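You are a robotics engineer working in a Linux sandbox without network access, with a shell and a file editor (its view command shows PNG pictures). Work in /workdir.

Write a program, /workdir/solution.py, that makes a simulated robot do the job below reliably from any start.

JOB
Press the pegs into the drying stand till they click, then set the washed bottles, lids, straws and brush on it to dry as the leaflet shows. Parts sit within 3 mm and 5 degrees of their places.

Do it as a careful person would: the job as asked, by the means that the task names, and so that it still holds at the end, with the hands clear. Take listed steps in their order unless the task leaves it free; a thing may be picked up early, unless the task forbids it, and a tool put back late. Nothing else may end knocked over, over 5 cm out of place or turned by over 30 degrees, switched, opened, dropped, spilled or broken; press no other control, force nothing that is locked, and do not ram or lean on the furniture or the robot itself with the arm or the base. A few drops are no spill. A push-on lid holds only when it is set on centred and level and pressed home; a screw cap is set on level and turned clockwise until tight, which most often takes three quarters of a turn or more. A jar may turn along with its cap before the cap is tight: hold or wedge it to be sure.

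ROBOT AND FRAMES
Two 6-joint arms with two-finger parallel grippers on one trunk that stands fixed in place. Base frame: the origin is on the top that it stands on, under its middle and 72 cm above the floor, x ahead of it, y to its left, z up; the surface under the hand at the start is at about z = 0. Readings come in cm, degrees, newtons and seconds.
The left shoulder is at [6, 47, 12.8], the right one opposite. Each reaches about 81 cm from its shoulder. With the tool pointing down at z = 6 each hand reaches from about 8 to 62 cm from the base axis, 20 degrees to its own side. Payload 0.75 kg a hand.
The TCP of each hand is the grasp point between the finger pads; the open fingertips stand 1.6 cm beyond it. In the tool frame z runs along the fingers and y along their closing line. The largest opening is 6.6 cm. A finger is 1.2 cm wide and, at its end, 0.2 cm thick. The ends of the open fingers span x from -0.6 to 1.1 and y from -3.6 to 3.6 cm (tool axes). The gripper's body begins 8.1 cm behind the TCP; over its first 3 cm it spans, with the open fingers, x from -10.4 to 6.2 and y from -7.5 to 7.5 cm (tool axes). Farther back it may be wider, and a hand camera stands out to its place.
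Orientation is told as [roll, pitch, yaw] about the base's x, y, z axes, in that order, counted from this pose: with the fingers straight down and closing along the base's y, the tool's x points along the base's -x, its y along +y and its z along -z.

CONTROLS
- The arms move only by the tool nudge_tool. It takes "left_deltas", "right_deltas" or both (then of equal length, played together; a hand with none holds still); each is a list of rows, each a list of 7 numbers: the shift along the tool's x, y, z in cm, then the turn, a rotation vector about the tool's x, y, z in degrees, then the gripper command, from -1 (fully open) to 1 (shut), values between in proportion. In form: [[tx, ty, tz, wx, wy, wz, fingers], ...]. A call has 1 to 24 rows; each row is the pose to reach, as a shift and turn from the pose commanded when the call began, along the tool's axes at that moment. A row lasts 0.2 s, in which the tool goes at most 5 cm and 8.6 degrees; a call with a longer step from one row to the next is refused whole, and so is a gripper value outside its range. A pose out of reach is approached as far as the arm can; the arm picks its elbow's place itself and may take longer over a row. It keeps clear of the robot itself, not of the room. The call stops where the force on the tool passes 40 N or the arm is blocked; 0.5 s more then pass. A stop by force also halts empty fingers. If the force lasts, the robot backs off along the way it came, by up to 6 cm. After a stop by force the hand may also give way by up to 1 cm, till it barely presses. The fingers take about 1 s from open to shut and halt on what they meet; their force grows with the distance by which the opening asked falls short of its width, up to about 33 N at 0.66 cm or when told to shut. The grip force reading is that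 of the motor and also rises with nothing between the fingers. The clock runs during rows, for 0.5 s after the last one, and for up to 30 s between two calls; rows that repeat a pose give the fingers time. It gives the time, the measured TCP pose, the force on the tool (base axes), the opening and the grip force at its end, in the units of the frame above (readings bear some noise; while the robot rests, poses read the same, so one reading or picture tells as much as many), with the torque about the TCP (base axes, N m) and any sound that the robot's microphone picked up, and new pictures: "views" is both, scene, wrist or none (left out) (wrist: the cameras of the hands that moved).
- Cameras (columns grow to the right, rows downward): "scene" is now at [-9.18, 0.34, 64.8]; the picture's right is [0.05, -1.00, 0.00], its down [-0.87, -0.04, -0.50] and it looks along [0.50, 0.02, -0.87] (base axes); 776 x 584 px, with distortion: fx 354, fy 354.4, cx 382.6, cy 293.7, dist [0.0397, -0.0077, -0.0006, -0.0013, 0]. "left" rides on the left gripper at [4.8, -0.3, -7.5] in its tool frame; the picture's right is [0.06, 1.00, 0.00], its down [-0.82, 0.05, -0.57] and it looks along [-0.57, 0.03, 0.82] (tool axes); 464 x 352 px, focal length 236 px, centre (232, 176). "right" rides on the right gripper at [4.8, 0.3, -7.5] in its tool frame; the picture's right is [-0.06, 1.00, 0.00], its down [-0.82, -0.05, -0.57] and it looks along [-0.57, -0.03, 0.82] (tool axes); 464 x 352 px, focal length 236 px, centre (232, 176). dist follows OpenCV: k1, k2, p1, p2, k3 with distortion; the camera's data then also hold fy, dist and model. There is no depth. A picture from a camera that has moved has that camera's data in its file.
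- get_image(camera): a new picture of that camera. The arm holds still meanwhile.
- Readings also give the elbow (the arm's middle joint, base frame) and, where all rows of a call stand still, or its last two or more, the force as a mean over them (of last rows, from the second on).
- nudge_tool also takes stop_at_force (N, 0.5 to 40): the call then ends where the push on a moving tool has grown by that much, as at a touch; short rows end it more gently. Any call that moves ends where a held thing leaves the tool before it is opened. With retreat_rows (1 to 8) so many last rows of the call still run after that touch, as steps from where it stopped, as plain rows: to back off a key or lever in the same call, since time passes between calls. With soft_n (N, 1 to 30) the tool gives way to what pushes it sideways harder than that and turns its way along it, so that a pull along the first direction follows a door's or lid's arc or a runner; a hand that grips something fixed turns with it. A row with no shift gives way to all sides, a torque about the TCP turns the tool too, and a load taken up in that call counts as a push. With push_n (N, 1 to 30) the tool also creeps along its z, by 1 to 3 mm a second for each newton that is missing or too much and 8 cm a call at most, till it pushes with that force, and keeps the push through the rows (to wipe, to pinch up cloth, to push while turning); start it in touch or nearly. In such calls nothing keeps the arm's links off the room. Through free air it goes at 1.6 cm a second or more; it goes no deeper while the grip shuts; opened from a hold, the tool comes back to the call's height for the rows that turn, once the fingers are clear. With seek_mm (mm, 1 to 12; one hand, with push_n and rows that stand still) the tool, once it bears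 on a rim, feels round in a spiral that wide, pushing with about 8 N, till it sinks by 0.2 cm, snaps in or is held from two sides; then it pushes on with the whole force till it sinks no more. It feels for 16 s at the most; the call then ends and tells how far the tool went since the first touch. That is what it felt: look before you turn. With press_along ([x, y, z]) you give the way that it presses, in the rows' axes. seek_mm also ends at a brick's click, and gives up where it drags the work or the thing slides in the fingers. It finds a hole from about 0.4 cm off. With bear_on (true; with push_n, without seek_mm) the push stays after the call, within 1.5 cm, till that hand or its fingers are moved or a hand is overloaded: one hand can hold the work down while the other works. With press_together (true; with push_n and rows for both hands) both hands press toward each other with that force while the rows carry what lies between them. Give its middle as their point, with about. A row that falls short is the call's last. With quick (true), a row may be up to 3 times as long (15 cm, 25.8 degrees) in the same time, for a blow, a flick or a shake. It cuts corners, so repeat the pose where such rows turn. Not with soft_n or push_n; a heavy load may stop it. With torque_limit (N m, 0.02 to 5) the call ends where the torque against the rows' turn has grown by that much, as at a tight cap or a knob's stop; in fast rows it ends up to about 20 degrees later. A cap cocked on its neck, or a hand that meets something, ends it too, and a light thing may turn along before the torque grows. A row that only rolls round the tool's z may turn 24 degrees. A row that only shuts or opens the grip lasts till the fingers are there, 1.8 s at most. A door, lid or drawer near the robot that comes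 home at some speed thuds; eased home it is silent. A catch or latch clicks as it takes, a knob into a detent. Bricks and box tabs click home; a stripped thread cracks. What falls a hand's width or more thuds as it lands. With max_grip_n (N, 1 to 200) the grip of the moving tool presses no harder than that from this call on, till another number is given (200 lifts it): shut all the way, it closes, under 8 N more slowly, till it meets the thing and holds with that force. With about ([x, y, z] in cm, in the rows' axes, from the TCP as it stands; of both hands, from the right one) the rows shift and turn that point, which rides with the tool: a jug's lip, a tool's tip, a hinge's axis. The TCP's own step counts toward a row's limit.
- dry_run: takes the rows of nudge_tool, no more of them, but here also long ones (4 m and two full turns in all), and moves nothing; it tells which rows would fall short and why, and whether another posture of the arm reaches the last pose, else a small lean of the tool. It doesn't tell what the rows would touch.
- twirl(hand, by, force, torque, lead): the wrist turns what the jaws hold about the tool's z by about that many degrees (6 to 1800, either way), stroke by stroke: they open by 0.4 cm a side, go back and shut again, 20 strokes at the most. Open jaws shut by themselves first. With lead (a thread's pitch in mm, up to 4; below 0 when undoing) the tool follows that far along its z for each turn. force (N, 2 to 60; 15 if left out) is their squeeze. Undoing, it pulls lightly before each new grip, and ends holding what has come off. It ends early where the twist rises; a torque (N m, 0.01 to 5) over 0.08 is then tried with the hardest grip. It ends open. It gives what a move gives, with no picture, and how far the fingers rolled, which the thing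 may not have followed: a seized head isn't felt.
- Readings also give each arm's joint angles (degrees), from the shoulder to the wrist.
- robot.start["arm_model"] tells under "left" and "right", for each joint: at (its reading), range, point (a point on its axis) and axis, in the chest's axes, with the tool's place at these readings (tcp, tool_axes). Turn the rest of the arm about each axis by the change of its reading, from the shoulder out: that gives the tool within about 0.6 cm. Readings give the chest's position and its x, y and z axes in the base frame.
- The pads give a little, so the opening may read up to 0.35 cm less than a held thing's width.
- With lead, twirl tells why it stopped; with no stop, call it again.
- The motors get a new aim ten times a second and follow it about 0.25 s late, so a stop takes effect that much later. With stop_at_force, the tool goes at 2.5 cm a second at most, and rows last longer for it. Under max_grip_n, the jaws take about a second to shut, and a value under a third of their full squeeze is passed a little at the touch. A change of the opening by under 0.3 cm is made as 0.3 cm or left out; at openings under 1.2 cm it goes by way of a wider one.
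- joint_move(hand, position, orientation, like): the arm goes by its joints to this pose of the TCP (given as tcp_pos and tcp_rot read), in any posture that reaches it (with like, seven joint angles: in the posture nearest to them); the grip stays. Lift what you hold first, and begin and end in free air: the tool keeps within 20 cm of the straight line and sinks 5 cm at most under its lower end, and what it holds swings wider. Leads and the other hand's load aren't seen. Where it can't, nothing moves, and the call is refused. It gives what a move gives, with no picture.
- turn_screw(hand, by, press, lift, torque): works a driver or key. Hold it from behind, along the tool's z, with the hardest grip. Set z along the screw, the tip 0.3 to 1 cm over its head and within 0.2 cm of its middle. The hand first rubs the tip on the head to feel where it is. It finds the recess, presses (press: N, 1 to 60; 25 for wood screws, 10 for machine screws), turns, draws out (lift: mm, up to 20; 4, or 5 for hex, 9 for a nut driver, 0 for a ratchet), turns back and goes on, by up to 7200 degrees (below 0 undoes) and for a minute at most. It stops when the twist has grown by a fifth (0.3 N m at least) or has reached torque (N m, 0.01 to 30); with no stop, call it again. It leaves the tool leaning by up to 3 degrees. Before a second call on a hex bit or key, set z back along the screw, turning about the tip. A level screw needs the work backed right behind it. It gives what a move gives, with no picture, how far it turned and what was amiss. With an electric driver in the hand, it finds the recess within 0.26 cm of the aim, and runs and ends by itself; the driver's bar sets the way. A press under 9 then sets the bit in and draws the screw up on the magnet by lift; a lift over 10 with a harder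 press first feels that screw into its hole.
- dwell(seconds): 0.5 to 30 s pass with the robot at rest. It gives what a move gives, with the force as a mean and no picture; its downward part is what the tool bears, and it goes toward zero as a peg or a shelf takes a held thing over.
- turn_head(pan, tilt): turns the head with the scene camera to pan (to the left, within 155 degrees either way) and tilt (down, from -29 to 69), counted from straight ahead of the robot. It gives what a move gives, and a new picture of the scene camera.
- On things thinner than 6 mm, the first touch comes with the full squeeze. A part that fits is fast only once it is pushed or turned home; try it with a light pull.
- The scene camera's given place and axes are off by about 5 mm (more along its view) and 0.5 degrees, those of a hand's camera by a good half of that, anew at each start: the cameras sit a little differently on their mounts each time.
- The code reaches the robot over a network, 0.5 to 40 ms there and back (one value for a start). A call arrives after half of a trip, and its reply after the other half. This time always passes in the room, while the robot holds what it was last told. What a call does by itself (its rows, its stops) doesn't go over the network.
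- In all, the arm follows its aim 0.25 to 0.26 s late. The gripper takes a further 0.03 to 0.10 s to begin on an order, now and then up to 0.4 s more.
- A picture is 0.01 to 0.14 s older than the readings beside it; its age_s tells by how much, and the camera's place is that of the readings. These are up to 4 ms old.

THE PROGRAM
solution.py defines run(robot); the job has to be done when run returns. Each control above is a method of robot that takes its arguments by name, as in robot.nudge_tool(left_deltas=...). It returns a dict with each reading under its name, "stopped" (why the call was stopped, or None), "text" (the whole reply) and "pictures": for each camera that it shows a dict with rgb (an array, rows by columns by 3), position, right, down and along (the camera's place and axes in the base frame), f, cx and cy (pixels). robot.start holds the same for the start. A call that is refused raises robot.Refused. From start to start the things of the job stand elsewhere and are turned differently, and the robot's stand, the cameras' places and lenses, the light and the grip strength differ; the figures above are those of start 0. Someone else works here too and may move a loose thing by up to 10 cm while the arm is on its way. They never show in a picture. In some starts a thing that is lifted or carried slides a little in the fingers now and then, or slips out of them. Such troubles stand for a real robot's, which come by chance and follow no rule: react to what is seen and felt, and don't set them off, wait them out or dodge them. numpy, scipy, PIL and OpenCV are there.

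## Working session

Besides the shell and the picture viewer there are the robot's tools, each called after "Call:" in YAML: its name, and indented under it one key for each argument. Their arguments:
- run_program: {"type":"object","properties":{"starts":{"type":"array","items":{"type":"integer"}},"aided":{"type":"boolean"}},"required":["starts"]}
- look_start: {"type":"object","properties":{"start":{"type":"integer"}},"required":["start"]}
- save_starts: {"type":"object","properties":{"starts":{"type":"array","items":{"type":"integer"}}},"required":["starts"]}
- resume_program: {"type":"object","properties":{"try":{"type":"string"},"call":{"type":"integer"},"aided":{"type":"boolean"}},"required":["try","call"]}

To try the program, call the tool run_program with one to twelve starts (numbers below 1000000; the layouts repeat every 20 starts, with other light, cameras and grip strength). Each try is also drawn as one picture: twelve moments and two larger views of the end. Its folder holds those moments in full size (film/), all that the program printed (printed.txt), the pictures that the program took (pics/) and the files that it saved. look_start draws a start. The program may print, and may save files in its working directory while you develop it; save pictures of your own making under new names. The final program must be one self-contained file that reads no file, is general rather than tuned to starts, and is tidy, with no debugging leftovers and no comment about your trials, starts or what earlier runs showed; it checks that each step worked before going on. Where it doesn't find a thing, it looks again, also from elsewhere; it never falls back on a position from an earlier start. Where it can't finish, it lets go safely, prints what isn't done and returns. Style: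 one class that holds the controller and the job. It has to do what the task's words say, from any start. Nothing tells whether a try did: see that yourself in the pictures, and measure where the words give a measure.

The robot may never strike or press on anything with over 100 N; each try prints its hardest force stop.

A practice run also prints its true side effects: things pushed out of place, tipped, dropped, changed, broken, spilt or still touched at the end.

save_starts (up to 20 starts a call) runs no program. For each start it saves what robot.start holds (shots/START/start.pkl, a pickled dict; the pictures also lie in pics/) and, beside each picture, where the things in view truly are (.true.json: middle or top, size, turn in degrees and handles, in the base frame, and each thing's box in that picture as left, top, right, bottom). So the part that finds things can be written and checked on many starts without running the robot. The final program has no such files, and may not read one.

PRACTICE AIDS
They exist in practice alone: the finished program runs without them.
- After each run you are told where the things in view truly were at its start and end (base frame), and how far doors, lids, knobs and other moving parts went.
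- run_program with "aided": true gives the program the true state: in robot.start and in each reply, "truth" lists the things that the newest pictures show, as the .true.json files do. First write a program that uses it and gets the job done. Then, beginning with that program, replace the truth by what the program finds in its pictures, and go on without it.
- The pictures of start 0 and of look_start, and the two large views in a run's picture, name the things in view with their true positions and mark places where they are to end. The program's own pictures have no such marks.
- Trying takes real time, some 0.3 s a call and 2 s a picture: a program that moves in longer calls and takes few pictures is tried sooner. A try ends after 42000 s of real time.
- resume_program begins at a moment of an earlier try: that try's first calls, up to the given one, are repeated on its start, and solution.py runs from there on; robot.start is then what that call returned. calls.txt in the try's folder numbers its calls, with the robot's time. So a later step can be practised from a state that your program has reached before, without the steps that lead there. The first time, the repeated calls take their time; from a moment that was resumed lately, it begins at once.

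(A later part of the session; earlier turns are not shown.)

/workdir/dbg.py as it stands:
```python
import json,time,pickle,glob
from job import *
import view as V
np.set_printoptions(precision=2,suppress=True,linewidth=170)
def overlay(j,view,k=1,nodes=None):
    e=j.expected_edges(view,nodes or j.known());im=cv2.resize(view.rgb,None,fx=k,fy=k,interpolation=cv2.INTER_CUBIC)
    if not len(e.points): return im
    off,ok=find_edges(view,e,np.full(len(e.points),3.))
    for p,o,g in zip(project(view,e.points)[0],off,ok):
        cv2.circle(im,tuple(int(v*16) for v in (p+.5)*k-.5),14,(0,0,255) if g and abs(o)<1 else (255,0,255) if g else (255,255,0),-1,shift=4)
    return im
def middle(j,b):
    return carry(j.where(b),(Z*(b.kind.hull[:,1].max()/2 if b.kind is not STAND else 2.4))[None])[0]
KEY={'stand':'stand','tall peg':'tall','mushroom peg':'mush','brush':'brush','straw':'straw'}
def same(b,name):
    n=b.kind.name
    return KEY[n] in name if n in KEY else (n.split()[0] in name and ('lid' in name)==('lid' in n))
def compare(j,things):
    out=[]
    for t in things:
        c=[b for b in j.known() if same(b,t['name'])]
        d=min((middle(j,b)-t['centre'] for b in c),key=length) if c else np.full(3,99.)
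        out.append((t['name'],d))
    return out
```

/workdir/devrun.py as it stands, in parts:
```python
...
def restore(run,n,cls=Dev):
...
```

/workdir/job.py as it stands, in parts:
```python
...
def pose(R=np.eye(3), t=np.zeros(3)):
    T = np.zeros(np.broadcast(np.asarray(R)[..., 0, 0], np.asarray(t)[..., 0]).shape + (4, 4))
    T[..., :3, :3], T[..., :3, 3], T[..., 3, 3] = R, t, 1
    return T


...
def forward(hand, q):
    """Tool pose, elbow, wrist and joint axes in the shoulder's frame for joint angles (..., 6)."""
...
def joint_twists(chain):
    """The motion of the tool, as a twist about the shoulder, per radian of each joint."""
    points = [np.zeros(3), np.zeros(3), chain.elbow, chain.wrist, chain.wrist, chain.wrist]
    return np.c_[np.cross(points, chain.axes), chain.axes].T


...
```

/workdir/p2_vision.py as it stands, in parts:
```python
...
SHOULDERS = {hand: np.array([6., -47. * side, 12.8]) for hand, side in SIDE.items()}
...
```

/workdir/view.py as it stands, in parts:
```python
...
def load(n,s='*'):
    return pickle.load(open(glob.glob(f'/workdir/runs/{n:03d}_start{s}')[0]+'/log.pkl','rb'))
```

```bash
cd /workdir; for d in runs/02[3-6]_start*; do awk -v d=$d '/  held/{buf=$0"\n"; if(show){print $0; show=0}} /  press/{f=$4; buf=buf $0 "\n"} /TEXT.*snap/{if(f>=26){print "==",d; printf "%s",buf; print $0; show=1}}' $d/log.txt; done | cut -c1-150 | head -150
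```

```text
== runs/023_start208
[91 208s]   held [0.04 0.03 0.83] 0.6 p -35.8 s 0.6 [ 3.16 -0.06  4.33] w 0.86 TRUE [-2.55  4.21  7.9 ] tilt 1
[92 210s]   press 10 [ 0.02  0.01 -0.29] [3.1 6.7 9.7]
[93 212s]   press 16 [-0.07 -0.09 -0.07] [-1.3 -3.2 12.7]
[94 213s]   press 21 [-0.17 -0.08 -0.18] [ 1.   1.5 20.2]
[95 214s]   press 26 [-0.1  -0.04 -0.26] [ 2.   0.9 26.7]
[96 216s]   press 30 [ 0.   -0.01 -0.03] [ 1.8  1.2 26.9]
[97 217s]   press 32 [ 0.04  0.03 -0.13] [ 5.4  8.3 27.6]
[98 218s]   press 33 [-0.04 -0.04 -0.08] [ 1.7  1.6 31.9]
   [99] TEXT ['heard: snap']
[101 222s]   held [ 0.08 -0.01  0.03] 3.9 p -31.4 s -0.1 [2.69 0.02 4.3 ] w 0.89 TRUE [-2.14  3.93  7.1 ] tilt 4
== runs/023_start208
[132 288s]   held [0.07 0.03 0.77] 0.8 p -35.3 s 0.5 [ 3.12 -0.06  4.34] w 0.89 TRUE [5.95 4.31 7.8 ] tilt 1
[133 290s]   press 10 [ 0.01 -0.03 -0.19] [0.7 0.2 6.9]
[134 291s]   press 16 [-0.08 -0.1  -0.18] [ 2.3  2.8 15.2]
[135 292s]   press 21 [-0.17 -0.06 -0.24] [ 1.6  3.9 18.7]
[136 294s]   press 26 [-0.05  0.01 -0.18] [ 1.9  5.6 22.8]
   [137] TEXT ['heard: snap']
[139 297s]   held [ 0.08 -0.02  0.03] 3.6 p -31.3 s -0.1 [2.67 0.01 4.32] w 0.86 TRUE [6.16 4.02 7.1 ] tilt 4
== runs/023_start208
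[201 412s]   held [-0.01  0.03  0.8 ] 1.0 p -26.9 s 1.1 [ 2.86 -0.1   5.25] w 2.9 TRUE [-2.36 -4.18  5.  ] tilt 1
[202 413s]   press 10 [-0.01 -0.04 -0.22] [ 0.1 -0.9  7.6]
[203 415s]   press 16 [-0.07 -0.12 -0.21] [ 2.1  4.6 17.4]
[204 416s]   press 21 [-0.04 -0.12 -0.25] [ 1.8 -1.  18.1]
[205 417s]   press 26 [-0.02 -0.06 -0.23] [ 0.4  5.  21.8]
   [206] TEXT ['heard: snap']
[208 421s]   held [ 0.07 -0.01 -0.05] 3.1 p -22.3 s 0.3 [ 2.41 -0.01  5.25] w 2.81 TRUE [-2.25 -4.28  4.2 ] tilt 3
== runs/023_start210
[85 190s]   held [ 0.04 -0.    0.79] 1.9 p -34.0 s 0.0 [ 3.08 -0.01  4.46] w 0.86 TRUE [-2.25  4.12  7.8 ] tilt 2
[86 192s]   press 10 [ 0.   -0.02 -0.22] [-0.9  2.6  7.2]
[87 193s]   press 16 [-0.05 -0.05 -0.22] [ 1.4  4.3 16.5]
[88 194s]   press 21 [-0.06 -0.02 -0.13] [ 1.6  6.1 20. ]
[89 196s]   press 26 [-0.04 -0.03 -0.17] [ 0.7  1.7 23.5]
   [90] TEXT ['heard: snap']
[92 199s]   held [0.1  0.01 0.01] 3.9 p -30.8 s -0.2 [2.62 0.01 4.38] w 0.86 TRUE [-2.14  4.03  7.1 ] tilt 4
== runs/023_start210
[233 463s]   held [ 0.01 -0.01  0.73] 0.1 p -25.1 s -0.2 [ 2.67 -0.    5.37] w 2.94 TRUE [-2.45 -4.29  4.1 ] tilt 0
[234 465s]   press 10 [-0.02 -0.02 -0.19] [ 0.6 -0.2  6.3]
[235 466s]   press 16 [ 0.02 -0.07 -0.21] [ 1.6  4.1 16.2]
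[236 468s]   press 21 [-0.05 -0.24 -0.14] [ 1.2 -3.4 18.5]
[237 469s]   press 26 [-0.04 -0.16 -0.14] [ 0.9  3.3 28.1]
[238 470s]   press 30 [ 0.   -0.02 -0.05] [ 0.4  2.1 28.5]
[239 472s]   press 32 [ 0.01  0.01 -0.05] [ 1.3  2.2 29.7]
[240 473s]   press 33 [-0.01  0.   -0.05] [ 1.8  3.8 32.2]
   [241] TEXT ['heard: snap']
[243 476s]   held [ 0.22 -0.39 -0.11] 2.0 p -22.4 s -0.3 [2.34 0.01 5.46] w 2.86 TRUE [-2.45 -4.29  4.1 ] tilt 0
== runs/023_start215
[89 205s]   held [0.01 0.05 0.81] 1.2 p -34.3 s 0.2 [ 3.05 -0.01  4.42] w 0.82 TRUE [-2.26  4.42  7.9 ] tilt 2
[90 207s]   press 10 [-0.02 -0.04 -0.25] [ 0.6  3.  10.6]
[91 208s]   press 16 [ 0.01 -0.02 -0.11] [ 3.1  4.7 16. ]
[92 210s]   press 21 [ 0.04 -0.05 -0.09] [ 0.1  0.9 19. ]
[93 211s]   press 26 [-0.03 -0.15 -0.14] [-1.8 -0.2 21.8]
[94 212s]   press 30 [-0.01 -0.07 -0.35] [ 2.9  9.3 26.6]
   [95] TEXT ['heard: snap']
[97 216s]   held [-0.04  0.09  0.01] 4.2 p -30.2 s 0.7 [ 2.58 -0.05  4.34] w 0.86 TRUE [-1.96  4.43  7.1 ] tilt 4
== runs/023_start216
[237 478s]   held [ 0.01 -0.    0.77] 0.8 p -24.5 s 0.1 [ 2.69 -0.02  5.45] w 2.92 TRUE [-2.43 -4.28  4.1 ] tilt 1
[238 480s]   press 10 [-0.01  0.   -0.17] [0.1 0.5 7.5]
[239 481s]   press 16 [-0.04 -0.01 -0.2 ] [ 1.5  5.6 16.1]
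[240 482s]   press 21 [-0.07 -0.02 -0.08] [ 1.4  5.6 21.4]
[241 484s]   press 26 [-0.02 -0.   -0.02] [ 0.   2.3 21.5]
   [242] TEXT ['heard: snap']
[244 487s]   held [ 0.04 -0.   -0.03] 2.6 p -22.2 s -0.1 [2.49 0.01 5.53] w 2.92 TRUE [-2.43 -4.28  4.1 ] tilt 1
== runs/024_start304
[119 291s]   held [0.01 0.05 0.79] 1.2 p -34.4 s -0.1 [3.03 0.01 4.36] w 0.83 TRUE [-2.34  4.48  7.8 ] tilt 2
[120 293s]   press 10 [-0.02 -0.03 -0.24] [2.3 1.4 9.6]
[121 294s]   press 16 [ 0.05 -0.07 -0.16] [ 1.2  3.1 15.3]
[122 295s]   press 21 [ 0.02 -0.02 -0.1 ] [ 1.8  4.  19.2]
[123 297s]   press 26 [ 0.06 -0.11 -0.18] [ 0.5  3.2 23.5]
   [124] TEXT ['heard: snap']
[126 300s]   held [-0.04  0.08  0.03] 4.7 p -30.1 s 0.4 [ 2.62 -0.03  4.36] w 0.85 TRUE [-1.94  4.57  7.1 ] tilt 5
== runs/024_start305
[294 612s]   held [ 0.02 -0.    0.73] 1.1 p -22.8 s -2.0 [2.52 0.17 5.29] w 2.86 TRUE [-2.4  -4.24  4.1 ] tilt 1
[295 614s]   press 10 [ 0.   -0.   -0.15] [1.5 2.3 7.2]
[296 615s]   press 16 [-0.    0.02 -0.2 ] [ 0.7  6.9 18.6]
[297 616s]   press 21 [ 0.    0.   -0.03] [ 1.4  3.3 19.2]
[298 618s]   press 26 [-0.02 -0.01 -0.05] [-0.4 -2.3 19.8]
   [299] TEXT ['heard: snap']
[301 621s]   held [ 0.03 -0.03 -0.04] 1.4 p -22.6 s -2.2 [2.48 0.18 5.28] w 2.86 TRUE [-2.4  -4.24  4.1 ] tilt 1
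== runs/024_start306
[59 150s]   held [0.01 0.03 0.86] 1.5 p -34.7 s 0.5 [ 3.26 -0.07  4.29] w 0.87 TRUE [-10.67   4.22   7.9 ] tilt 2
[60 152s]   press 10 [ 0.02  0.07 -0.31] [ 1.8  3.1 11.6]
[61 153s]   press 16 [ 0.01 -0.16 -0.18] [-3.4 -3.2 11.8]
[62 154s]   press 21 [ 0.   -0.1  -0.16] [ 3.4  6.4 25.8]
[63 156s]   press 26 [ 0.01 -0.01 -0.01] [-0.1  0.4 23.3]
[64 157s]   press 30 [ 0.07 -0.1  -0.24] [-0.5  2.9 25.8]
[65 158s]   press 32 [ 0.   -0.08 -0.15] [ 0.9  2.1 28.3]
   [66] TEXT ['heard: snap']
[68 162s]   held [0.05 0.09 0.06] 5.7 p -30.0 s 0.5 [ 2.68 -0.05  4.25] w 0.87 TRUE [-10.26   4.26   7.1 ] tilt 6
== runs/024_start307
[123 271s]   held [0.05 0.02 0.81] 0.2 p -35.4 s 0.2 [ 3.14 -0.03  4.37] w 0.87 TRUE [5.91 4.42 7.8 ] tilt 1
[124 273s]   press 10 [-0.01  0.01 -0.04] [-0.6 -3.7  8. ]
[125 274s]   press 16 [-0.13 -0.09 -0.34] [ 3.1  5.7 16.8]
[126 275s]   press 21 [-0.03 -0.01 -0.05] [-0.4 -0.3 17.5]
[127 277s]   press 26 [-0.21 -0.   -0.25] [ 2.2  3.  22.1]
[128 278s]   press 30 [-0.08 -0.02 -0.21] [ 4.1  6.1 26.4]
   [129] TEXT ['heard: snap']
[131 282s]   held [ 0.06 -0.02  0.05] 4.2 p -29.8 s -0.6 [2.54 0.05 4.36] w 0.88 TRUE [6.15 3.84 7.1 ] tilt 5
== runs/024_start309
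[124 264s]   held [-0.01  0.05  0.78] 0.7 p -34.6 s -0.7 [3.13 0.05 4.47] w 0.87 TRUE [6.  4.4 7.8] tilt 1
[125 266s]   press 10 [-0.02 -0.01 -0.19] [ 0.  -0.6  7.2]
[126 267s]   press 16 [-0.04 -0.03 -0.22] [ 3.5  2.9 17.7]
[127 268s]   press 21 [ 0.01 -0.01 -0.05] [ 3.5  2.6 19.6]
[128 270s]   press 26 [ 0.05 -0.23 -0.29] [ 2.7  4.3 20.8]
[129 271s]   press 30 [ 0.1  -0.07 -0.35] [ 3.4  5.2 25.9]
   [130] TEXT ['heard: snap']
[132 274s]   held [-0.05  0.05 -0.  ] 3.6 p -30.2 s -0.1 [ 2.58 -0.02  4.34] w 0.87 TRUE [6.3 4.4 7.1] tilt 4
== runs/024_start309
[228 447s]   held [ 0.   -0.01  0.69] 0.1 p -23.8 s -0.3 [ 2.78 -0.    5.65] w 2.92 TRUE [-2.3 -4.2  4.1] tilt 1
[229 449s]   press 10 [-0.01 -0.02 -0.05] [-0.2  1.   9.2]
[230 450s]   press 16 [-0.    0.   -0.22] [ 1.3 -3.5 11.6]
[231 452s]   press 21 [-0.09 -0.03 -0.11] [ 1.4  5.7 21. ]
[232 453s]   press 26 [-0.21 -0.06 -0.25] [ 1.6  2.8 23.4]
   [233] TEXT ['heard: snap']
[235 456s]   held [ 0.05 -0.02 -0.04] 3.6 p -19.6 s -0.6 [2.39 0.04 5.78] w 2.92 TRUE [-2.3 -4.2  4.1] tilt 1
== runs/024_start310
[158 346s]   held [0.01 0.03 0.73] 0.6 p -34.4 s -0.4 [3.24 0.03 4.27] w 0.84 TRUE [6.05 4.41 7.8 ] tilt 1
[159 348s]   press 10 [ 0.01  0.01 -0.08] [-0.2 -0.3  7.6]
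[160 349s]   press 16 [ 0.02 -0.12 -0.28] [ 1.8  2.5 17.4]
[161 350s]   press 21 [ 0.03 -0.09 -0.06] [-3.6 -1.7 17.3]
[162 352s]   press 26 [-0.02 -0.11 -0.12] [ 3.3  6.5 24.9]
[163 353s]   press 30 [-0.02 -0.04 -0.23] [ 1.3  3.  28. ]
   [164] TEXT ['heard: snap']
[166 356s]   held [-0.07  0.02  0.02] 3.8 p -30.2 s 1.1 [ 2.77 -0.12  4.15] w 0.88 TRUE [6.45 4.33 7.1 ] tilt 4
== runs/026_start306
[71 170s]   held [0.05 0.05 0.1 ] 0.4 p -30.6 s 0.1 [ 2.65 -0.02  4.3 ] w 0.87 TRUE [-10.64   4.42   7.1 ] tilt 0
   [85] TEXT ['heard: snap']
[103 234s]   held [ 0.   -0.01  0.13] 3.5 p -35.0 s 1.2 [ 3.17 -0.07  4.26] w 0.87 TRUE [-10.51   4.6    7.1 ] tilt 3
== runs/026_start309
[121 264s]   held [-0.    0.04  0.76] 1.0 p -34.1 s -0.7 [3.04 0.05 4.41] w 0.87 TRUE [6.  4.5 7.8] tilt 2
[122 266s]   press 10 [-0.01  0.01 -0.2 ] [-1.4 -0.8  6.9]
[123 268s]   press 16 [-0.02 -0.18 -0.23] [ 1.4  1.6 17.1]
[124 269s]   press 21 [-0.01 -0.03 -0.04] [-2.4 -1.4 20.3]
[125 270s]   press 26 [ 0.01 -0.09 -0.15] [ 1.9  4.  21.5]
[126 271s]   press 30 [ 0.01 -0.01 -0.12] [ 3.4  6.1 28.9]
[127 273s]   press 32 [ 0.02  0.   -0.04] [ 2.2  5.9 30.2]
   [128] TEXT ['heard: snap']
[130 276s]   held [-0.08  0.08 -0.  ] 4.7 p -29.7 s 0.3 [ 2.61 -0.05  4.35] w 0.87 TRUE [6.4 4.4 7.1] tilt 4
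== runs/026_start309
[188 382s]   held [-0.01  0.01  0.79] 0.4 p -25.4 s -0.6 [2.78 0.06 5.28] w 2.9 TRUE [-2.4 -4.2  4.9] tilt 1
[189 384s]   press 10 [-0.03 -0.02 -0.26] [-0.4 -3.5  7. ]
[190 386s]   press 16 [ 0.03 -0.17 -0.2 ] [ 0.8  1.4 16. ]
[191 387s]   press 21 [-0.01 -0.22 -0.28] [ 1.1 -2.3 19.7]
[192 388s]   press 26 [-0.04 -0.04 -0.05] [ 0.7  3.5 23.9]
   [193] TEXT ['heard: snap']
[195 392s]   held [ 0.2  -0.16 -0.06] 3.3 p -21.0 s -1.0 [2.31 0.1  5.42] w 2.83 TRUE [-2.1 -4.3  4.2] tilt 5
== runs/026_start309
[226 451s]   held [-0.03  0.02  0.78] 0.4 p -24.6 s -1.8 [2.67 0.16 5.22] w 2.86 TRUE [ 6.  -4.3  4.9] tilt 0
[227 453s]   press 10 [ 0.   -0.02 -0.09] [-0.9 -0.9  9.6]
[228 455s]   press 16 [-0.02 -0.01 -0.21] [ 1.4  3.9 12.7]
```

```bash
cd /workdir; sed -n '/^\[33[0-9] /,/^\[37[0-9] /p' runs/026_start316/log.txt | grep -v "  obs" | cut -c1-220 | head -60; sed -n 345,356p runs/026_start316/calls.txt | cut -c1-300
```

```text
[337 710s] CHECK tall peg True [ 0.05  0.08 -0.03] 0.4 TRUE [-10.76   4.18   7.  ] tilt 0
[337 710s] CHECK tall peg True [ 0.05  0.02 -0.03] 0.5 TRUE [-2.35  4.28  7.  ] tilt 0
[337 710s] CHECK tall peg True [ 0.05  0.01 -0.03] 0.5 TRUE [5.95 4.29 7.  ] tilt 0
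[337 710s] CHECK mushroom peg True [ 0.04  0.05 -0.1 ] 0.6 TRUE [-10.76  -4.43   4.1 ] tilt 0
[337 710s] CHECK mushroom peg True [ 0.02  0.03 -0.11] 0.9 TRUE [ 6.06 -4.21  4.1 ] tilt 1
[337 710s] CHECK mushroom peg True [ 0.02  0.01 -0.09] 0.6 TRUE [ 6.06 -4.21  4.1 ] tilt 1
[338 711s] PLAN red bottle left cost 10.5 h 9.5 lean -125 at [40.17 33.08  7.41] q [  38.    2.  147. -118.   35.  148.] [ 45.  48.  60.  30.  51. 122.] [45.    5.97  2.56] 18.3s
[344 739s]   glide [ 0.03 -0.13  0.02] [-5.5  3.6  2.1]
[346 743s]   glide [ 0.05 -0.04  0.07] [-5.2  3.1  1.2]
[348 747s]   glide [-0.01  0.13 -0.1 ] [-0.7 -1.4 -5.3]
   [352] TEXT ['stopped in row 10 (left hand): the force on the tool passed its limit at 40 N (the readings are from after the stop); the commanded pose is now the measured one']
[354 763s] FOLLOW left from [  37.   -5.  146. -107.   31.  135.] goal [ 44.9  46.3  58.8  29.   53.4 123.7] at [ 46.6   7.5  43.8  25.   32.8 128.6] [-1.2  1.   0.1] n 12
Again: stopped in row 10 (left hand): the force on the tool passed its limit at 40 N (the readings are from after the stop); the commanded pose is now the measured one
[359 775s]   held [-0.   -0.44  2.51] 0.6 p 107.7 s 1.0 [-8.65 -0.21 -2.63] w 4.98 TRUE [ 3.52 20.69  5.1 ] tilt 90
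[360 777s]   glide [ 0.06  0.11 -0.17] off [0.04 0.11 1.  ] 0.2 [ 1.2 -2.7  2.4]
[361 778s]   held [0.01 0.09 0.98] 0.1 p 107.9 s 1.0 [-8.63 -0.2  -2.64] w 5.02 TRUE [ 2.92 20.71  3.5 ] tilt 90
[362 779s]   glide [-0.17  0.01 -0.24] off [-0.15  0.02  0.28] 0.4 [-1.1  2.   1.7]
[363 781s]   glide [ 0.07 -0.06  0.07] off [ 0.1  -0.06  0.64] 0.2 [-2.1  1.7 -4.7]
[364 783s]   glide [ 0.05 -0.1   0.16] off [ 0.05 -0.1   0.03] 0.2 [ 2.4 -2.2  6.7]
[367 788s]   glide [ 0.1  -0.03  0.21] [ 7.9 -9.7 -0.3]
[368 788s] FREE red bottle [-0.6  -0.15 -0.2 ] 0.9 stand [24.33  1.25] TRUE [ 3.09 19.8   2.6 ] tilt 90
[369 789s] PLAN red bottle right cost 2.0 h 9.5 lean 55 at [44.36 -1.14  2.47] q [ 40.  38.  80.  39.  45. 112.] [ 82.  23.  93. -58.  71. 115.]  0.8s
345 739.8 s nudge_tool
346 742.6 s nudge_tool
347 744.7 s nudge_tool
348 747.0 s nudge_tool
349 747.7 s nudge_tool
350 754.4 s nudge_tool
351 759.0 s nudge_tool
352 761.4 s nudge_tool
353 762.2 s joint_move
354 762.9 s joint_move
355 764.2 s nudge_tool
356 764.9 s nudge_tool
```

```bash
cd /workdir; cat show2.py; ls runs/026_start316 | head -20; ls runs/026_start316/s03[45]*
```

```text
# show2.py run:n ... : hand view before fit with the focus part's edges
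from devrun import *
import sys
rows=[]
for a in sys.argv[1:]:
    run,n=a.split(':');j,v=restore(run,int(n));j.loud=0
    rows.append(overlay(j,v[0]))
V.sheet(rows,cols=3,k=1,gain=1.15)
calls.txt
film
film.png
follow.pkl
log.txt
pics
printed.txt
s0007.pkl
s0010.pkl
s0012.pkl
s0015.pkl
s0017.pkl
s0022.pkl
s0024.pkl
s0027.pkl
s0029.pkl
s0032.pkl
s0033.pkl
s0034.pkl
s0042.pkl
runs/026_start316/s0343.pkl
runs/026_start316/s0345.pkl
runs/026_start316/s0349.pkl
runs/026_start316/s0356.pkl
runs/026_start316/s0359.pkl
```

```bash
cd /workdir; cat p2_vision.py | sed -n '300,403p'; python3 - <<'E'
from devrun import *
q=np.array([46.6,7.5,43.8,25.,32.8,128.6])
c=forward('left',q);print(c.tool[:3,3]+SHOULDERS['left'],c.tool[:3,2],c.wrist+SHOULDERS['left'])
J=joint_twists(c);Jv=J[:3]+np.cross(J[3:].T,c.tool[:3,3]).T
M=np.linalg.inv(np.vstack([Jv/100,J[3:]]).T)
print(M[:3].round(1))
E
```

```text
            score = contrast(view, uv, edges, 2.5 if kind is STRAW else 2).mean(1)
            if kind is STRAW:  # a bright line that goes on beyond the straw's ends is a rim
                flanks = select(edges, abs((edges.points - middle) @ R[:, 2] - kind.top / 2) > kind.top / 2 - 2.5)
                beyond = flanks.points + np.sign((flanks.points - middle - anchor) @ R[:, 2])[:, None] * 3 * R[:, 2]
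                if len(beyond):
                    uv = project(view, beyond + (spots - middle)[:, None])[0]
                    score -= .7 * contrast(view, uv, flanks, 2.5).clip(0).mean(1)
            for best in np.argsort(-score)[:2]:
                results.append(Record(score=score[best], pose=pose(R, spots[best]), size=len(edges.points),
                                      usual=tilt == kind.rests[0]))
    return results


def roughness(view, points):
    """How speckled the picture is round these points."""
    speckle = abs(np.log(view.value + 10) - cv2.GaussianBlur(np.log(view.value + 10), (0, 0), 1.5))
    return np.median(sample(speckle, project(view, points)[0][None]))


# ---------------------------------------------------------------- the room

SHOULDERS = {hand: np.array([6., -47. * side, 12.8]) for hand, side in SIDE.items()}
TABLE_LOW, TABLE_HIGH = np.array([-7., -56.]), np.array([66., 65.])
LEAFLET_CORNER, LEAFLET_TOP = np.array([44., 20.]), 33.  # the hands keep out of the table's far left corner
TABLE_GRID = np.array([(x, y, 0.) for x in range(-4, 62) for y in range(-42, 42)])
LOOKOUTS = [np.array([x, y, 0.]) for x in (12, 30, 48) for y in (-38, -13, 13, 38)]
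RIM_HEIGHT = 1.9  # of the trays and the stand; only fingers go lower
TALLEST = 15.  # of all that may stand on the trays
# The robot's own fixed parts as cylinders (one end, other end, radius).
ROBOT_FRAME = [((1, 0, 0), (1, 0, 3), 5.5), ((1, 0, 0), (-12, 0, 64), 3.5)] + [
    ((6, y, 0), (6, y, top), radius) for y in (47, -47) for top, radius in ((2, 11.5), (13, 10.3))]


def cylinder_gaps(points, cylinders):
    """Distance of points (..., 3) from the nearest cylinder (middle, axis, half length, radius, rounding)."""
    middle, axis, (half, radius, rounding) = cylinders[:, :3], cylinders[:, 3:6], cylinders[:, 6:].T
    along = points @ axis.T - (middle * axis).sum(1)
    square = (points ** 2).sum(-1)[..., None] - 2 * points @ middle.T + (middle ** 2).sum(1)
    across, along = np.sqrt((square - along ** 2).clip(0)) - radius, abs(along) - half
    return (np.hypot(across.clip(0), along.clip(0)) + np.maximum(across, along).clip(None, 0) - rounding).min(-1)


def cylinder(a, b, radius):
    a, b = np.array(a, float), np.array(b, float)
    return [*(a + b) / 2, *(b - a) / length(b - a), length(b - a) / 2, radius, 0]


def hull_at(kind, T):
    """The cylinders that enclose a thing at the pose T."""
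    if kind is STAND:
        pieces = [(shape.at, shape.at + Z * shape.h.max(), shape.r.max()) for shape in STAND.solids]
    else:
        pieces = [(Z * low, Z * high, radius) for low, high, radius in kind.hull]
    return [cylinder(*carry(T, np.array([a, b])), radius) for a, b, radius in pieces]


def surface_balls(kind):
    """Small balls (x, y, z, radius) that stand for a carried part."""
    balls = []
    for low, high, radius in kind.hull:
        ring = turn(2, np.arange(0, 360, 45))[:, :2, 0] * (radius - .4) if radius > .7 else [(0, 0)]
        for z in np.linspace(low + .2, high - .2, int((high - low) / (2 if radius > .7 else 1)) + 2):
            balls += [(x, y, z, min(radius, .55)) for x, y in ring]
    return np.array(balls)


def posture_cost(q):
    """Infinite outside the joint ranges, and higher near their ends and near a straight elbow or wrist."""
    room = np.minimum(q - JOINT_LOW, JOINT_HIGH - q)
    cost = (np.exp(-np.nan_to_num(room).clip(0) / [4, 4, 9, 6, 10, 6]) * [2, 2, 12, 2, 4, 2]).sum(-1)
    cost += (q[..., 3] / 100) ** 2 + (q[..., 5] / 200) ** 2
    return np.where((room > 0).all(-1), cost, np.inf)


def in_range(q):
    """Whether the joints can take all of these postures, at a pinch."""
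    return ((q > JOINT_LOW - 6) & (q < JOINT_HIGH + 2)).all()


def find_route(ends, advance, random):
    """Grows a tree of clear moves from each end till they meet, and cuts the corners of the route found."""
    def grow(tree, target):
        branch = min(tree, key=lambda branch: length((branch[-1] - target) * JOINT_WEIGHTS))
        path, arrived = advance([branch[-1], target])
        if len(path):
            tree.append(branch + [path[-1] if arrived else path[len(path) * 3 // 4]])
        return arrived

    trees = [[[end]] for end in ends]
    for step in range(400):
        near, far = trees[step % 2], trees[1 - step % 2]
        stride = random.normal([0, -4, 0, 0, 0, 0], [14, 12, 12, 25, 16, 25])
        grow(near, (near[random.integers(len(near))][-1] + stride).clip(JOINT_LOW + 12, JOINT_HIGH - 8))
        if grow(far, near[-1][-1]):
            break
    else:
        return None
    route = np.array(trees[0][-1] + trees[1][-1][-2::-1])
    for _ in range(60):
        legs = np.sort(random.integers(len(route) - 1, size=2))
        cut = route[legs] + random.random((2, 1)) * (route[legs + 1] - route[legs])
        if legs[0] < legs[1] and advance(cut)[1]:
            route = np.vstack([route[:legs[0] + 1], cut, route[legs[1] + 1:]])
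    return route
[38.73  5.73 63.37] [ 0.5  -0.86  0.14] [28.83 22.85 60.52]
[[-2.2  3.3 -4.6  2.9  2.  -1.8]
 [-2.1 -3.4  4.9  4.5 -0.6 -3.8]
 [-0.   3.8 -9.7 -3.8  5.3  4.6]]
```

View /workdir/runs/026_start316/film.png

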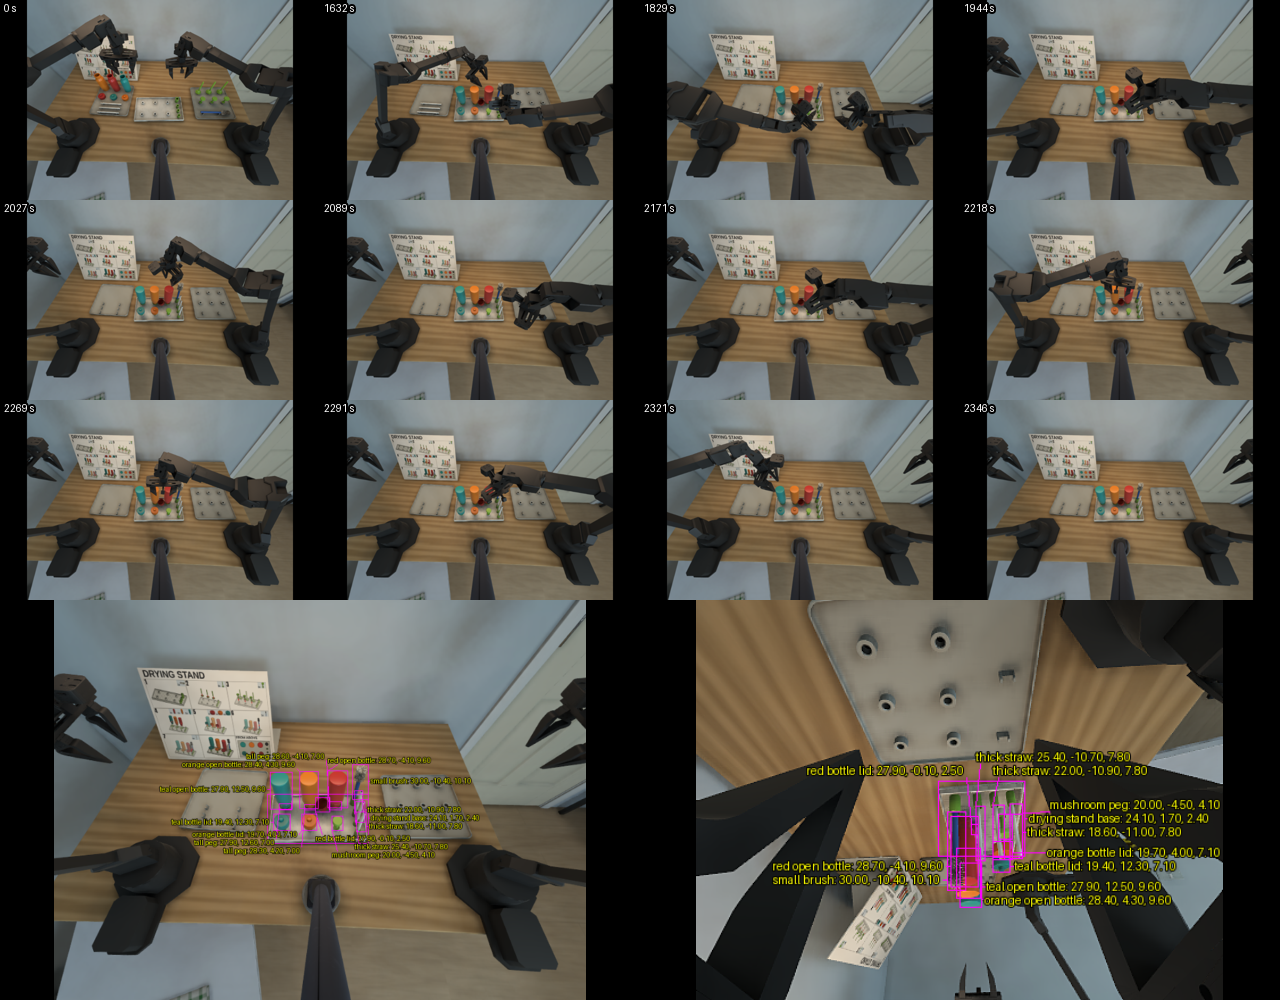

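```bash
cd /workdir; cat runs/026_start316/printed.txt | tail -5 | cut -c1-400; grep -h "stopped in row" runs/02[2-6]*/log.txt | cut -c1-120 | wc -l; grep -H -A1 "stopped in row.*TEXT\|TEXT.*stopped in row" runs/02[2-6]*/log.txt | grep -v "^--" | cut -c1-220
```

```text
Not done: red lid
[1013 2346s] END real 2578s

18
runs/024_start306/log.txt:   [599] TEXT ['stopped in row 12 (right hand): the force on the tool passed its limit at 43 N (the readings are from after the stop); the commanded pose is now the measured one']
runs/024_start306/log.txt-[600 1366s] FOLLOW right from [ 31.  14. 101.  57.  78.  66.] goal [ 62.   67.3 103.9  70.1 144.6  12.1] at [ 42.4  34.6 101.3  63.6 109.4  43.3] [1.3 1.4 8.6] n 1
runs/024_start306/log.txt:   [609] TEXT ['stopped in row 3 (right hand): the arm was blocked; the commanded pose is now the measured one']
runs/024_start306/log.txt-[610 1380s] FOLLOW right from [ 42.  29.  99.  64. 113.  57.] goal [ 42.3  25.9  97.7  65.7 114.8  61.1] at [ 42.3  29.1  98.   63.8 113.8  57.9] [-0.3  0.5  1.5] n 3
runs/024_start309/log.txt:   [640] TEXT ['stopped in row 11 (right hand): the force on the tool passed its limit at 48 N (the readings are from after the stop); the commanded pose is now the measured one']
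runs/024_start309/log.txt-[641 1371s] FOLLOW right from [29. 16. 96. 55. 84. 69.] goal [ 57.4  66.6 109.1  61.6 143.3   7.1] at [ 39.8  35.6 101.   59.  111.   44.3] [1.5 1.3 6. ] n 1
runs/024_start309/log.txt:   [644] TEXT ['stopped in row 5 (right hand): the force on the tool passed its limit at 71 N (the readings are from after the stop); the commanded pose is now the measured one']
runs/024_start309/log.txt-[645 1376s] FOLLOW right from [ 40.  32. 100.  60. 112.  49.] goal [ 57.4  66.6 109.1  61.6 143.3   7.1] at [ 42.1  37.6 101.3  62.6 120.1  44.9] [ 0.7 -0.2  7. ] n 1
runs/024_start309/log.txt:   [648] TEXT ['right hand out of reach, approached as far as the arm can: row 2 (row 2: joint 5 at its end (1 is at the shoulder); short by 0.3 cm and 2.0 degrees)', 'stopped in row 3 (right ha
runs/024_start309/log.txt-[649 1381s] FOLLOW right from [ 42.  35. 101.  64. 121.  49.] goal [ 57.4  66.6 109.1  61.6 143.3   7.1] at [ 44.   38.7 102.3  64.8 124.6  45.2] [1.1 0.2 7.3] n 1
runs/026_start306/log.txt:   [395] TEXT ['heard: thud', 'stopped in row 5 (right hand): the held thing left the tool; the commanded pose is now the measured one']
runs/026_start306/log.txt-[398 871s] FOLLOW right from [ 41.  34.  80.  34.  47. 109.] goal [ 41.5  14.7  81.6  54.   81.8 -93.5] at [ 41.5  29.1  74.3  29.5  57.1 110.2] [-0.4 -1.   1.7] n 3
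runs/026_start313/log.txt:   [520] TEXT ['stopped in row 4 (right hand): the force on the tool passed its limit at 40 N (the readings are from after the stop); the commanded pose is now the measured one']
runs/026_start313/log.txt-[522 1082s] TRACE fill > push_home > snap > press > play
runs/026_start313/log.txt:   [631] TEXT ['stopped in row 4 (right hand): the force on the tool passed its limit at 41 N (the readings are from after the stop); the commanded pose is now the measured one']
runs/026_start313/log.txt-[633 1272s] TRACE fill > push_home > snap > press > play
runs/026_start313/log.txt:   [745] TEXT ['stopped in row 4 (right hand): the force on the tool passed its limit at 40 N (the readings are from after the stop); the commanded pose is now the measured one']
runs/026_start313/log.txt-[747 1514s] TRACE fill > push_home > snap > press > play
runs/026_start313/log.txt:   [1437] TEXT ['stopped in row 6 (right hand): the force on the tool passed its limit at 50 N (the readings are from after the stop); the commanded pose is now the measured one']
runs/026_start313/log.txt-[1439 2981s] FOLLOW right from [ 39.  -6. 138.  21.  35. 131.] goal [ 39.8  -1.5 138.3  22.6  30.7 129.1] at [ 39.2  -3.1 138.3  22.6  32.1 128.5] [ 0.4 -1.   7. ] n 3
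runs/026_start316/log.txt:   [352] TEXT ['stopped in row 10 (left hand): the force on the tool passed its limit at 40 N (the readings are from after the stop); the commanded pose is now the measured one']
runs/026_start316/log.txt-[354 763s] FOLLOW left from [  37.   -5.  146. -107.   31.  135.] goal [ 44.9  46.3  58.8  29.   53.4 123.7] at [ 46.6   7.5  43.8  25.   32.8 128.6] [-1.2  1.   0.1] n 12
runs/026_start316/log.txt:   [443] TEXT ['stopped in row 5 (left hand): the held thing left the tool; the commanded pose is now the measured one']
runs/026_start316/log.txt-[446 963s] FOLLOW left from [ 57.  11. 127.  30.  68.  40.] goal [ 56.6   6.6 125.6  29.1  73.1  42.8] at [ 56.6   6.3 125.4  29.1  73.1  43. ] [ 1.5 -0.4  7.6] n 3
runs/026_start316/log.txt:   [448] TEXT ['stopped in row 3 (left hand): the held thing left the tool; the commanded pose is now the measured one']
runs/026_start316/log.txt-[451 970s] FOLLOW left from [ 57.   6. 125.  29.  73.  43.] goal [ 56.6   5.1 124.7  28.9  74.6  43.9] at [ 56.7   4.9 124.4  28.6  74.6  43.8] [-0.2  0.6  2.4] n 1
```

```bash
cd /workdir; sed -n '/^\[38[0-9] /,/^\[40[0-9] /p' runs/026_start306/log.txt | grep -v "  obs" | cut -c1-220 | head -30; echo; sed -n '/^\[43[0-9] /,/^\[46[0-9] /p' runs/026_start316/log.txt | grep -v "  obs" | cut -c1-220 | head -40; grep -H "slipped" runs/02[0-4]*/log.txt | cut -c1-150
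```

```text
[388 856s]   glide [0.14 0.   0.21] [-5.  -5.7  1. ]
[390 859s]   glide [0.1  0.1  0.17] [-5.1 -5.5  1.7]
[391 860s]   glide [-0.1  -0.01 -0.14] [-0.1  1.1  2.1]
[393 864s]   glide [ 0.06 -0.04 -0.32] [-0.1  0.3 -3.9]
   [395] TEXT ['heard: thud', 'stopped in row 5 (right hand): the held thing left the tool; the commanded pose is now the measured one']
[398 871s] FOLLOW right from [ 41.  34.  80.  34.  47. 109.] goal [ 41.5  14.7  81.6  54.   81.8 -93.5] at [ 41.5  29.1  74.3  29.5  57.1 110.2] [-0.4 -1.   1.7] n 3
[398 871s] TRACE fill > carry_to > put > travel > follow > play
Setback: the red bottle has slipped in the right hand

[430 931s] PLAN orange bottle left cost 1.7 h 9.5 lean 55 at [ 9.05 20.71  2.49] q [ 57.  11. 127.  30.  68.  40.] [ 82.  22.  97. -63.  67. 112.]  0.9s
[439 953s]   glide [ 0.14 -0.11 -0.  ] [ 1.8 -0.4  3.1]
[441 956s]   glide [ 0.08 -0.08 -0.03] [ 1.7 -1.5  3.2]
   [443] TEXT ['stopped in row 5 (left hand): the held thing left the tool; the commanded pose is now the measured one']
[446 963s] FOLLOW left from [ 57.  11. 127.  30.  68.  40.] goal [ 56.6   6.6 125.6  29.1  73.1  42.8] at [ 56.6   6.3 125.4  29.1  73.1  43. ] [ 1.5 -0.4  7.6] n 3
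[446 963s]   glide [ 0.1  -0.2   0.21] [ 1.5 -0.4  7.6]
[446 963s] TRACE fill > pick > glide > follow > play
Setback: the orange bottle has slipped in the left hand
   [448] TEXT ['stopped in row 3 (left hand): the held thing left the tool; the commanded pose is now the measured one']
[451 970s] FOLLOW left from [ 57.   6. 125.  29.  73.  43.] goal [ 56.6   5.1 124.7  28.9  74.6  43.9] at [ 56.7   4.9 124.4  28.6  74.6  43.8] [-0.2  0.6  2.4] n 1
[451 970s]   glide [ 0.14 -0.14  0.17] [-0.2  0.6  2.4]
[457 987s] ADOPT orange bottle [ 9.54 19.24  2.4 ] tilt 89 [([9.2, 19.5, 2.6], 90)]
runs/024_start304/log.txt:Setback: the tall peg has slipped in the right hand
runs/024_start304/log.txt:Setback: the red lid has slipped in the left hand
runs/024_start304/log.txt:Setback: the straw has slipped in the left hand
runs/024_start305/log.txt:Setback: the mushroom peg has slipped in the right hand
runs/024_start305/log.txt:Setback: the brush has slipped in the right hand
runs/024_start305/log.txt:Setback: the straw has slipped in the left hand
runs/024_start306/log.txt:Setback: the tall peg has slipped in the right hand
runs/024_start306/log.txt:Setback: the red bottle has slipped in the left hand
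runs/024_start306/log.txt:Setback: the teal lid has slipped in the left hand
runs/024_start307/log.txt:Setback: the mushroom peg has slipped in the right hand
runs/024_start307/log.txt:Setback: the teal bottle has slipped in the left hand
runs/024_start307/log.txt:Setback: the straw has slipped in the left hand
runs/024_start308/log.txt:Setback: the tall peg has slipped in the right hand
runs/024_start308/log.txt:Setback: the mushroom peg has slipped in the right hand
runs/024_start308/log.txt:Setback: the brush has slipped in the right hand
runs/024_start309/log.txt:Setback: the orange bottle has slipped in the left hand
runs/024_start309/log.txt:Setback: the orange lid has slipped in the left hand
runs/024_start310/log.txt:Setback: the tall peg has slipped in the right hand
runs/024_start310/log.txt:Setback: the mushroom peg has slipped in the right hand
runs/024_start310/log.txt:Setback: the red bottle has slipped in the left hand
runs/024_start310/log.txt:Setback: the brush has slipped in the right hand
runs/024_start319/log.txt:Setback: the mushroom peg has slipped in the right hand
runs/024_start319/log.txt:Setback: the teal lid has slipped in the left hand
runs/024_start319/log.txt:Setback: the straw has slipped in the left hand
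```

```bash
cd /workdir; cat dropper.py; ls runs/026_start316/s04[345]* runs/026_start306/s03[89]* runs/026_start306/s040*; python3 show2.py 026_start316:440 026_start316:452 026_start306:389 026_start306:394 2>&1 | tail -3; python3 - <<'E'
from devrun import *
for run,n in (('026_start316',440),('026_start306',389),('026_start306',394)):
    j,v=restore(run,n)
    print(run,n,{k:j.reading[k] for k in j.reading if 'grip' in k or 'grasp' in k})
    for a in j.arms.values():
        if a.load: print(a.load.pose.round(2))
E
```

```text
from devrun import *
PLANS=[[(0,1),(9,1),(13,1)],[(3,1),(12,1),(15,1)],[(2,1),(6,1),(11,1)],[(5,1),(8,2),(14,1)],[(1,1),(4,1),(12,1)],[(7,1),(10,1),(13,1)],[(0,1),(3,1),(6,2),(12,1)],[(4,1),(9,1),(11,1),(14,1)]]
class Dropper(Dev):
    def __init__(s,robot):
        super().__init__(robot);s.seed=int(os.getcwd().split('start')[-1]) if 'start' in os.getcwd() else int(robot.start['left_tcp_pos'][0]*100)
        s.rng=np.random.default_rng(s.seed);s.drops=list(PLANS[s.seed%8]);s.reseat=[14] if s.seed%2 else [];print('DROPS',os.getcwd(),s.drops)
    def fill(s,place):
        s.now=[i for i,p in enumerate(s.places) if p is place][0];super().fill(place)
    def sits(s,part,place,leeway=0.):
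        r=super().sits(part,place,leeway)
        if r and getattr(s,'now',None) in s.reseat and not leeway:
            s.fake=getattr(s,'fake',0)+1
            if s.fake==2: s.fake=0;s.reseat.remove(s.now);s.say('RESEAT')
            return False
        return r
    def follow(s,hand,path,step,free=True):
        a=s.arms[hand]
        if a.load is not None and step==2.5 and (s.now,s.places[s.now].goes) in s.drops:
            s.drops.remove((s.now,s.places[s.now].goes))
            fine=subdivide(hand,np.vstack([a.angles,path]),2.5,6);k=int(len(fine)*s.rng.random()*.98)+1
            super().follow(hand,fine[:k],step,free)
            s.say('DROP',a.load.kind.name,'from',s.middle(a.load),'axis',s.where(a.load)[:3,2])
            g=float(np.clip(1-2*(a.opening+1)/6.6,-1,1))
            s.robot.nudge_tool(**{hand+'_deltas':[[0]*6+[g]]*4});s.robot.nudge_tool(**{hand+'_deltas':[[0]*6+[1]]*2})
            path=fine[k-1:]
        super().follow(hand,path,step,free)
    def adopt(s,views,body,T):
        r=super().adopt(views,body,T)
        if r and s.robot.n>30: s.say('ADOPT',body.kind.name,middle(s,body),'tilt %.0f'%angle_between(s.where(body)[:3,2],Z),[(t['centre'],t['tilt']) for t in s.robot.truth or [] if same(body,t['name']) and length(middle(s,body)-t['centre'])<5])
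        return r
runs/026_start306/s0387.pkl
runs/026_start306/s0389.pkl
runs/026_start306/s0394.pkl
runs/026_start306/s0399.pkl
runs/026_start306/s0404.pkl
runs/026_start306/s0408.pkl
runs/026_start316/s0430.pkl
runs/026_start316/s0438.pkl
runs/026_start316/s0440.pkl
runs/026_start316/s0452.pkl
runs/026_start316/s0457.pkl
026_start316 440 {'left_grip_width': 6.6, 'left_grasp_force': 0.1, 'right_grip_width': 6.57, 'right_grasp_force': 0.1}
026_start306 389 {'left_grip_width': 6.56, 'left_grasp_force': 0.0, 'right_grip_width': 6.54, 'right_grasp_force': 0.0}
026_start306 394 {'left_grip_width': 6.56, 'left_grasp_force': 0.1, 'right_grip_width': 5.03, 'right_grasp_force': 19.4}
[[-0.57  0.   -0.82  8.35]
 [ 0.    1.   -0.    0.  ]
 [ 0.82  0.   -0.57  5.56]
 [ 0.    0.    0.    1.  ]]
```

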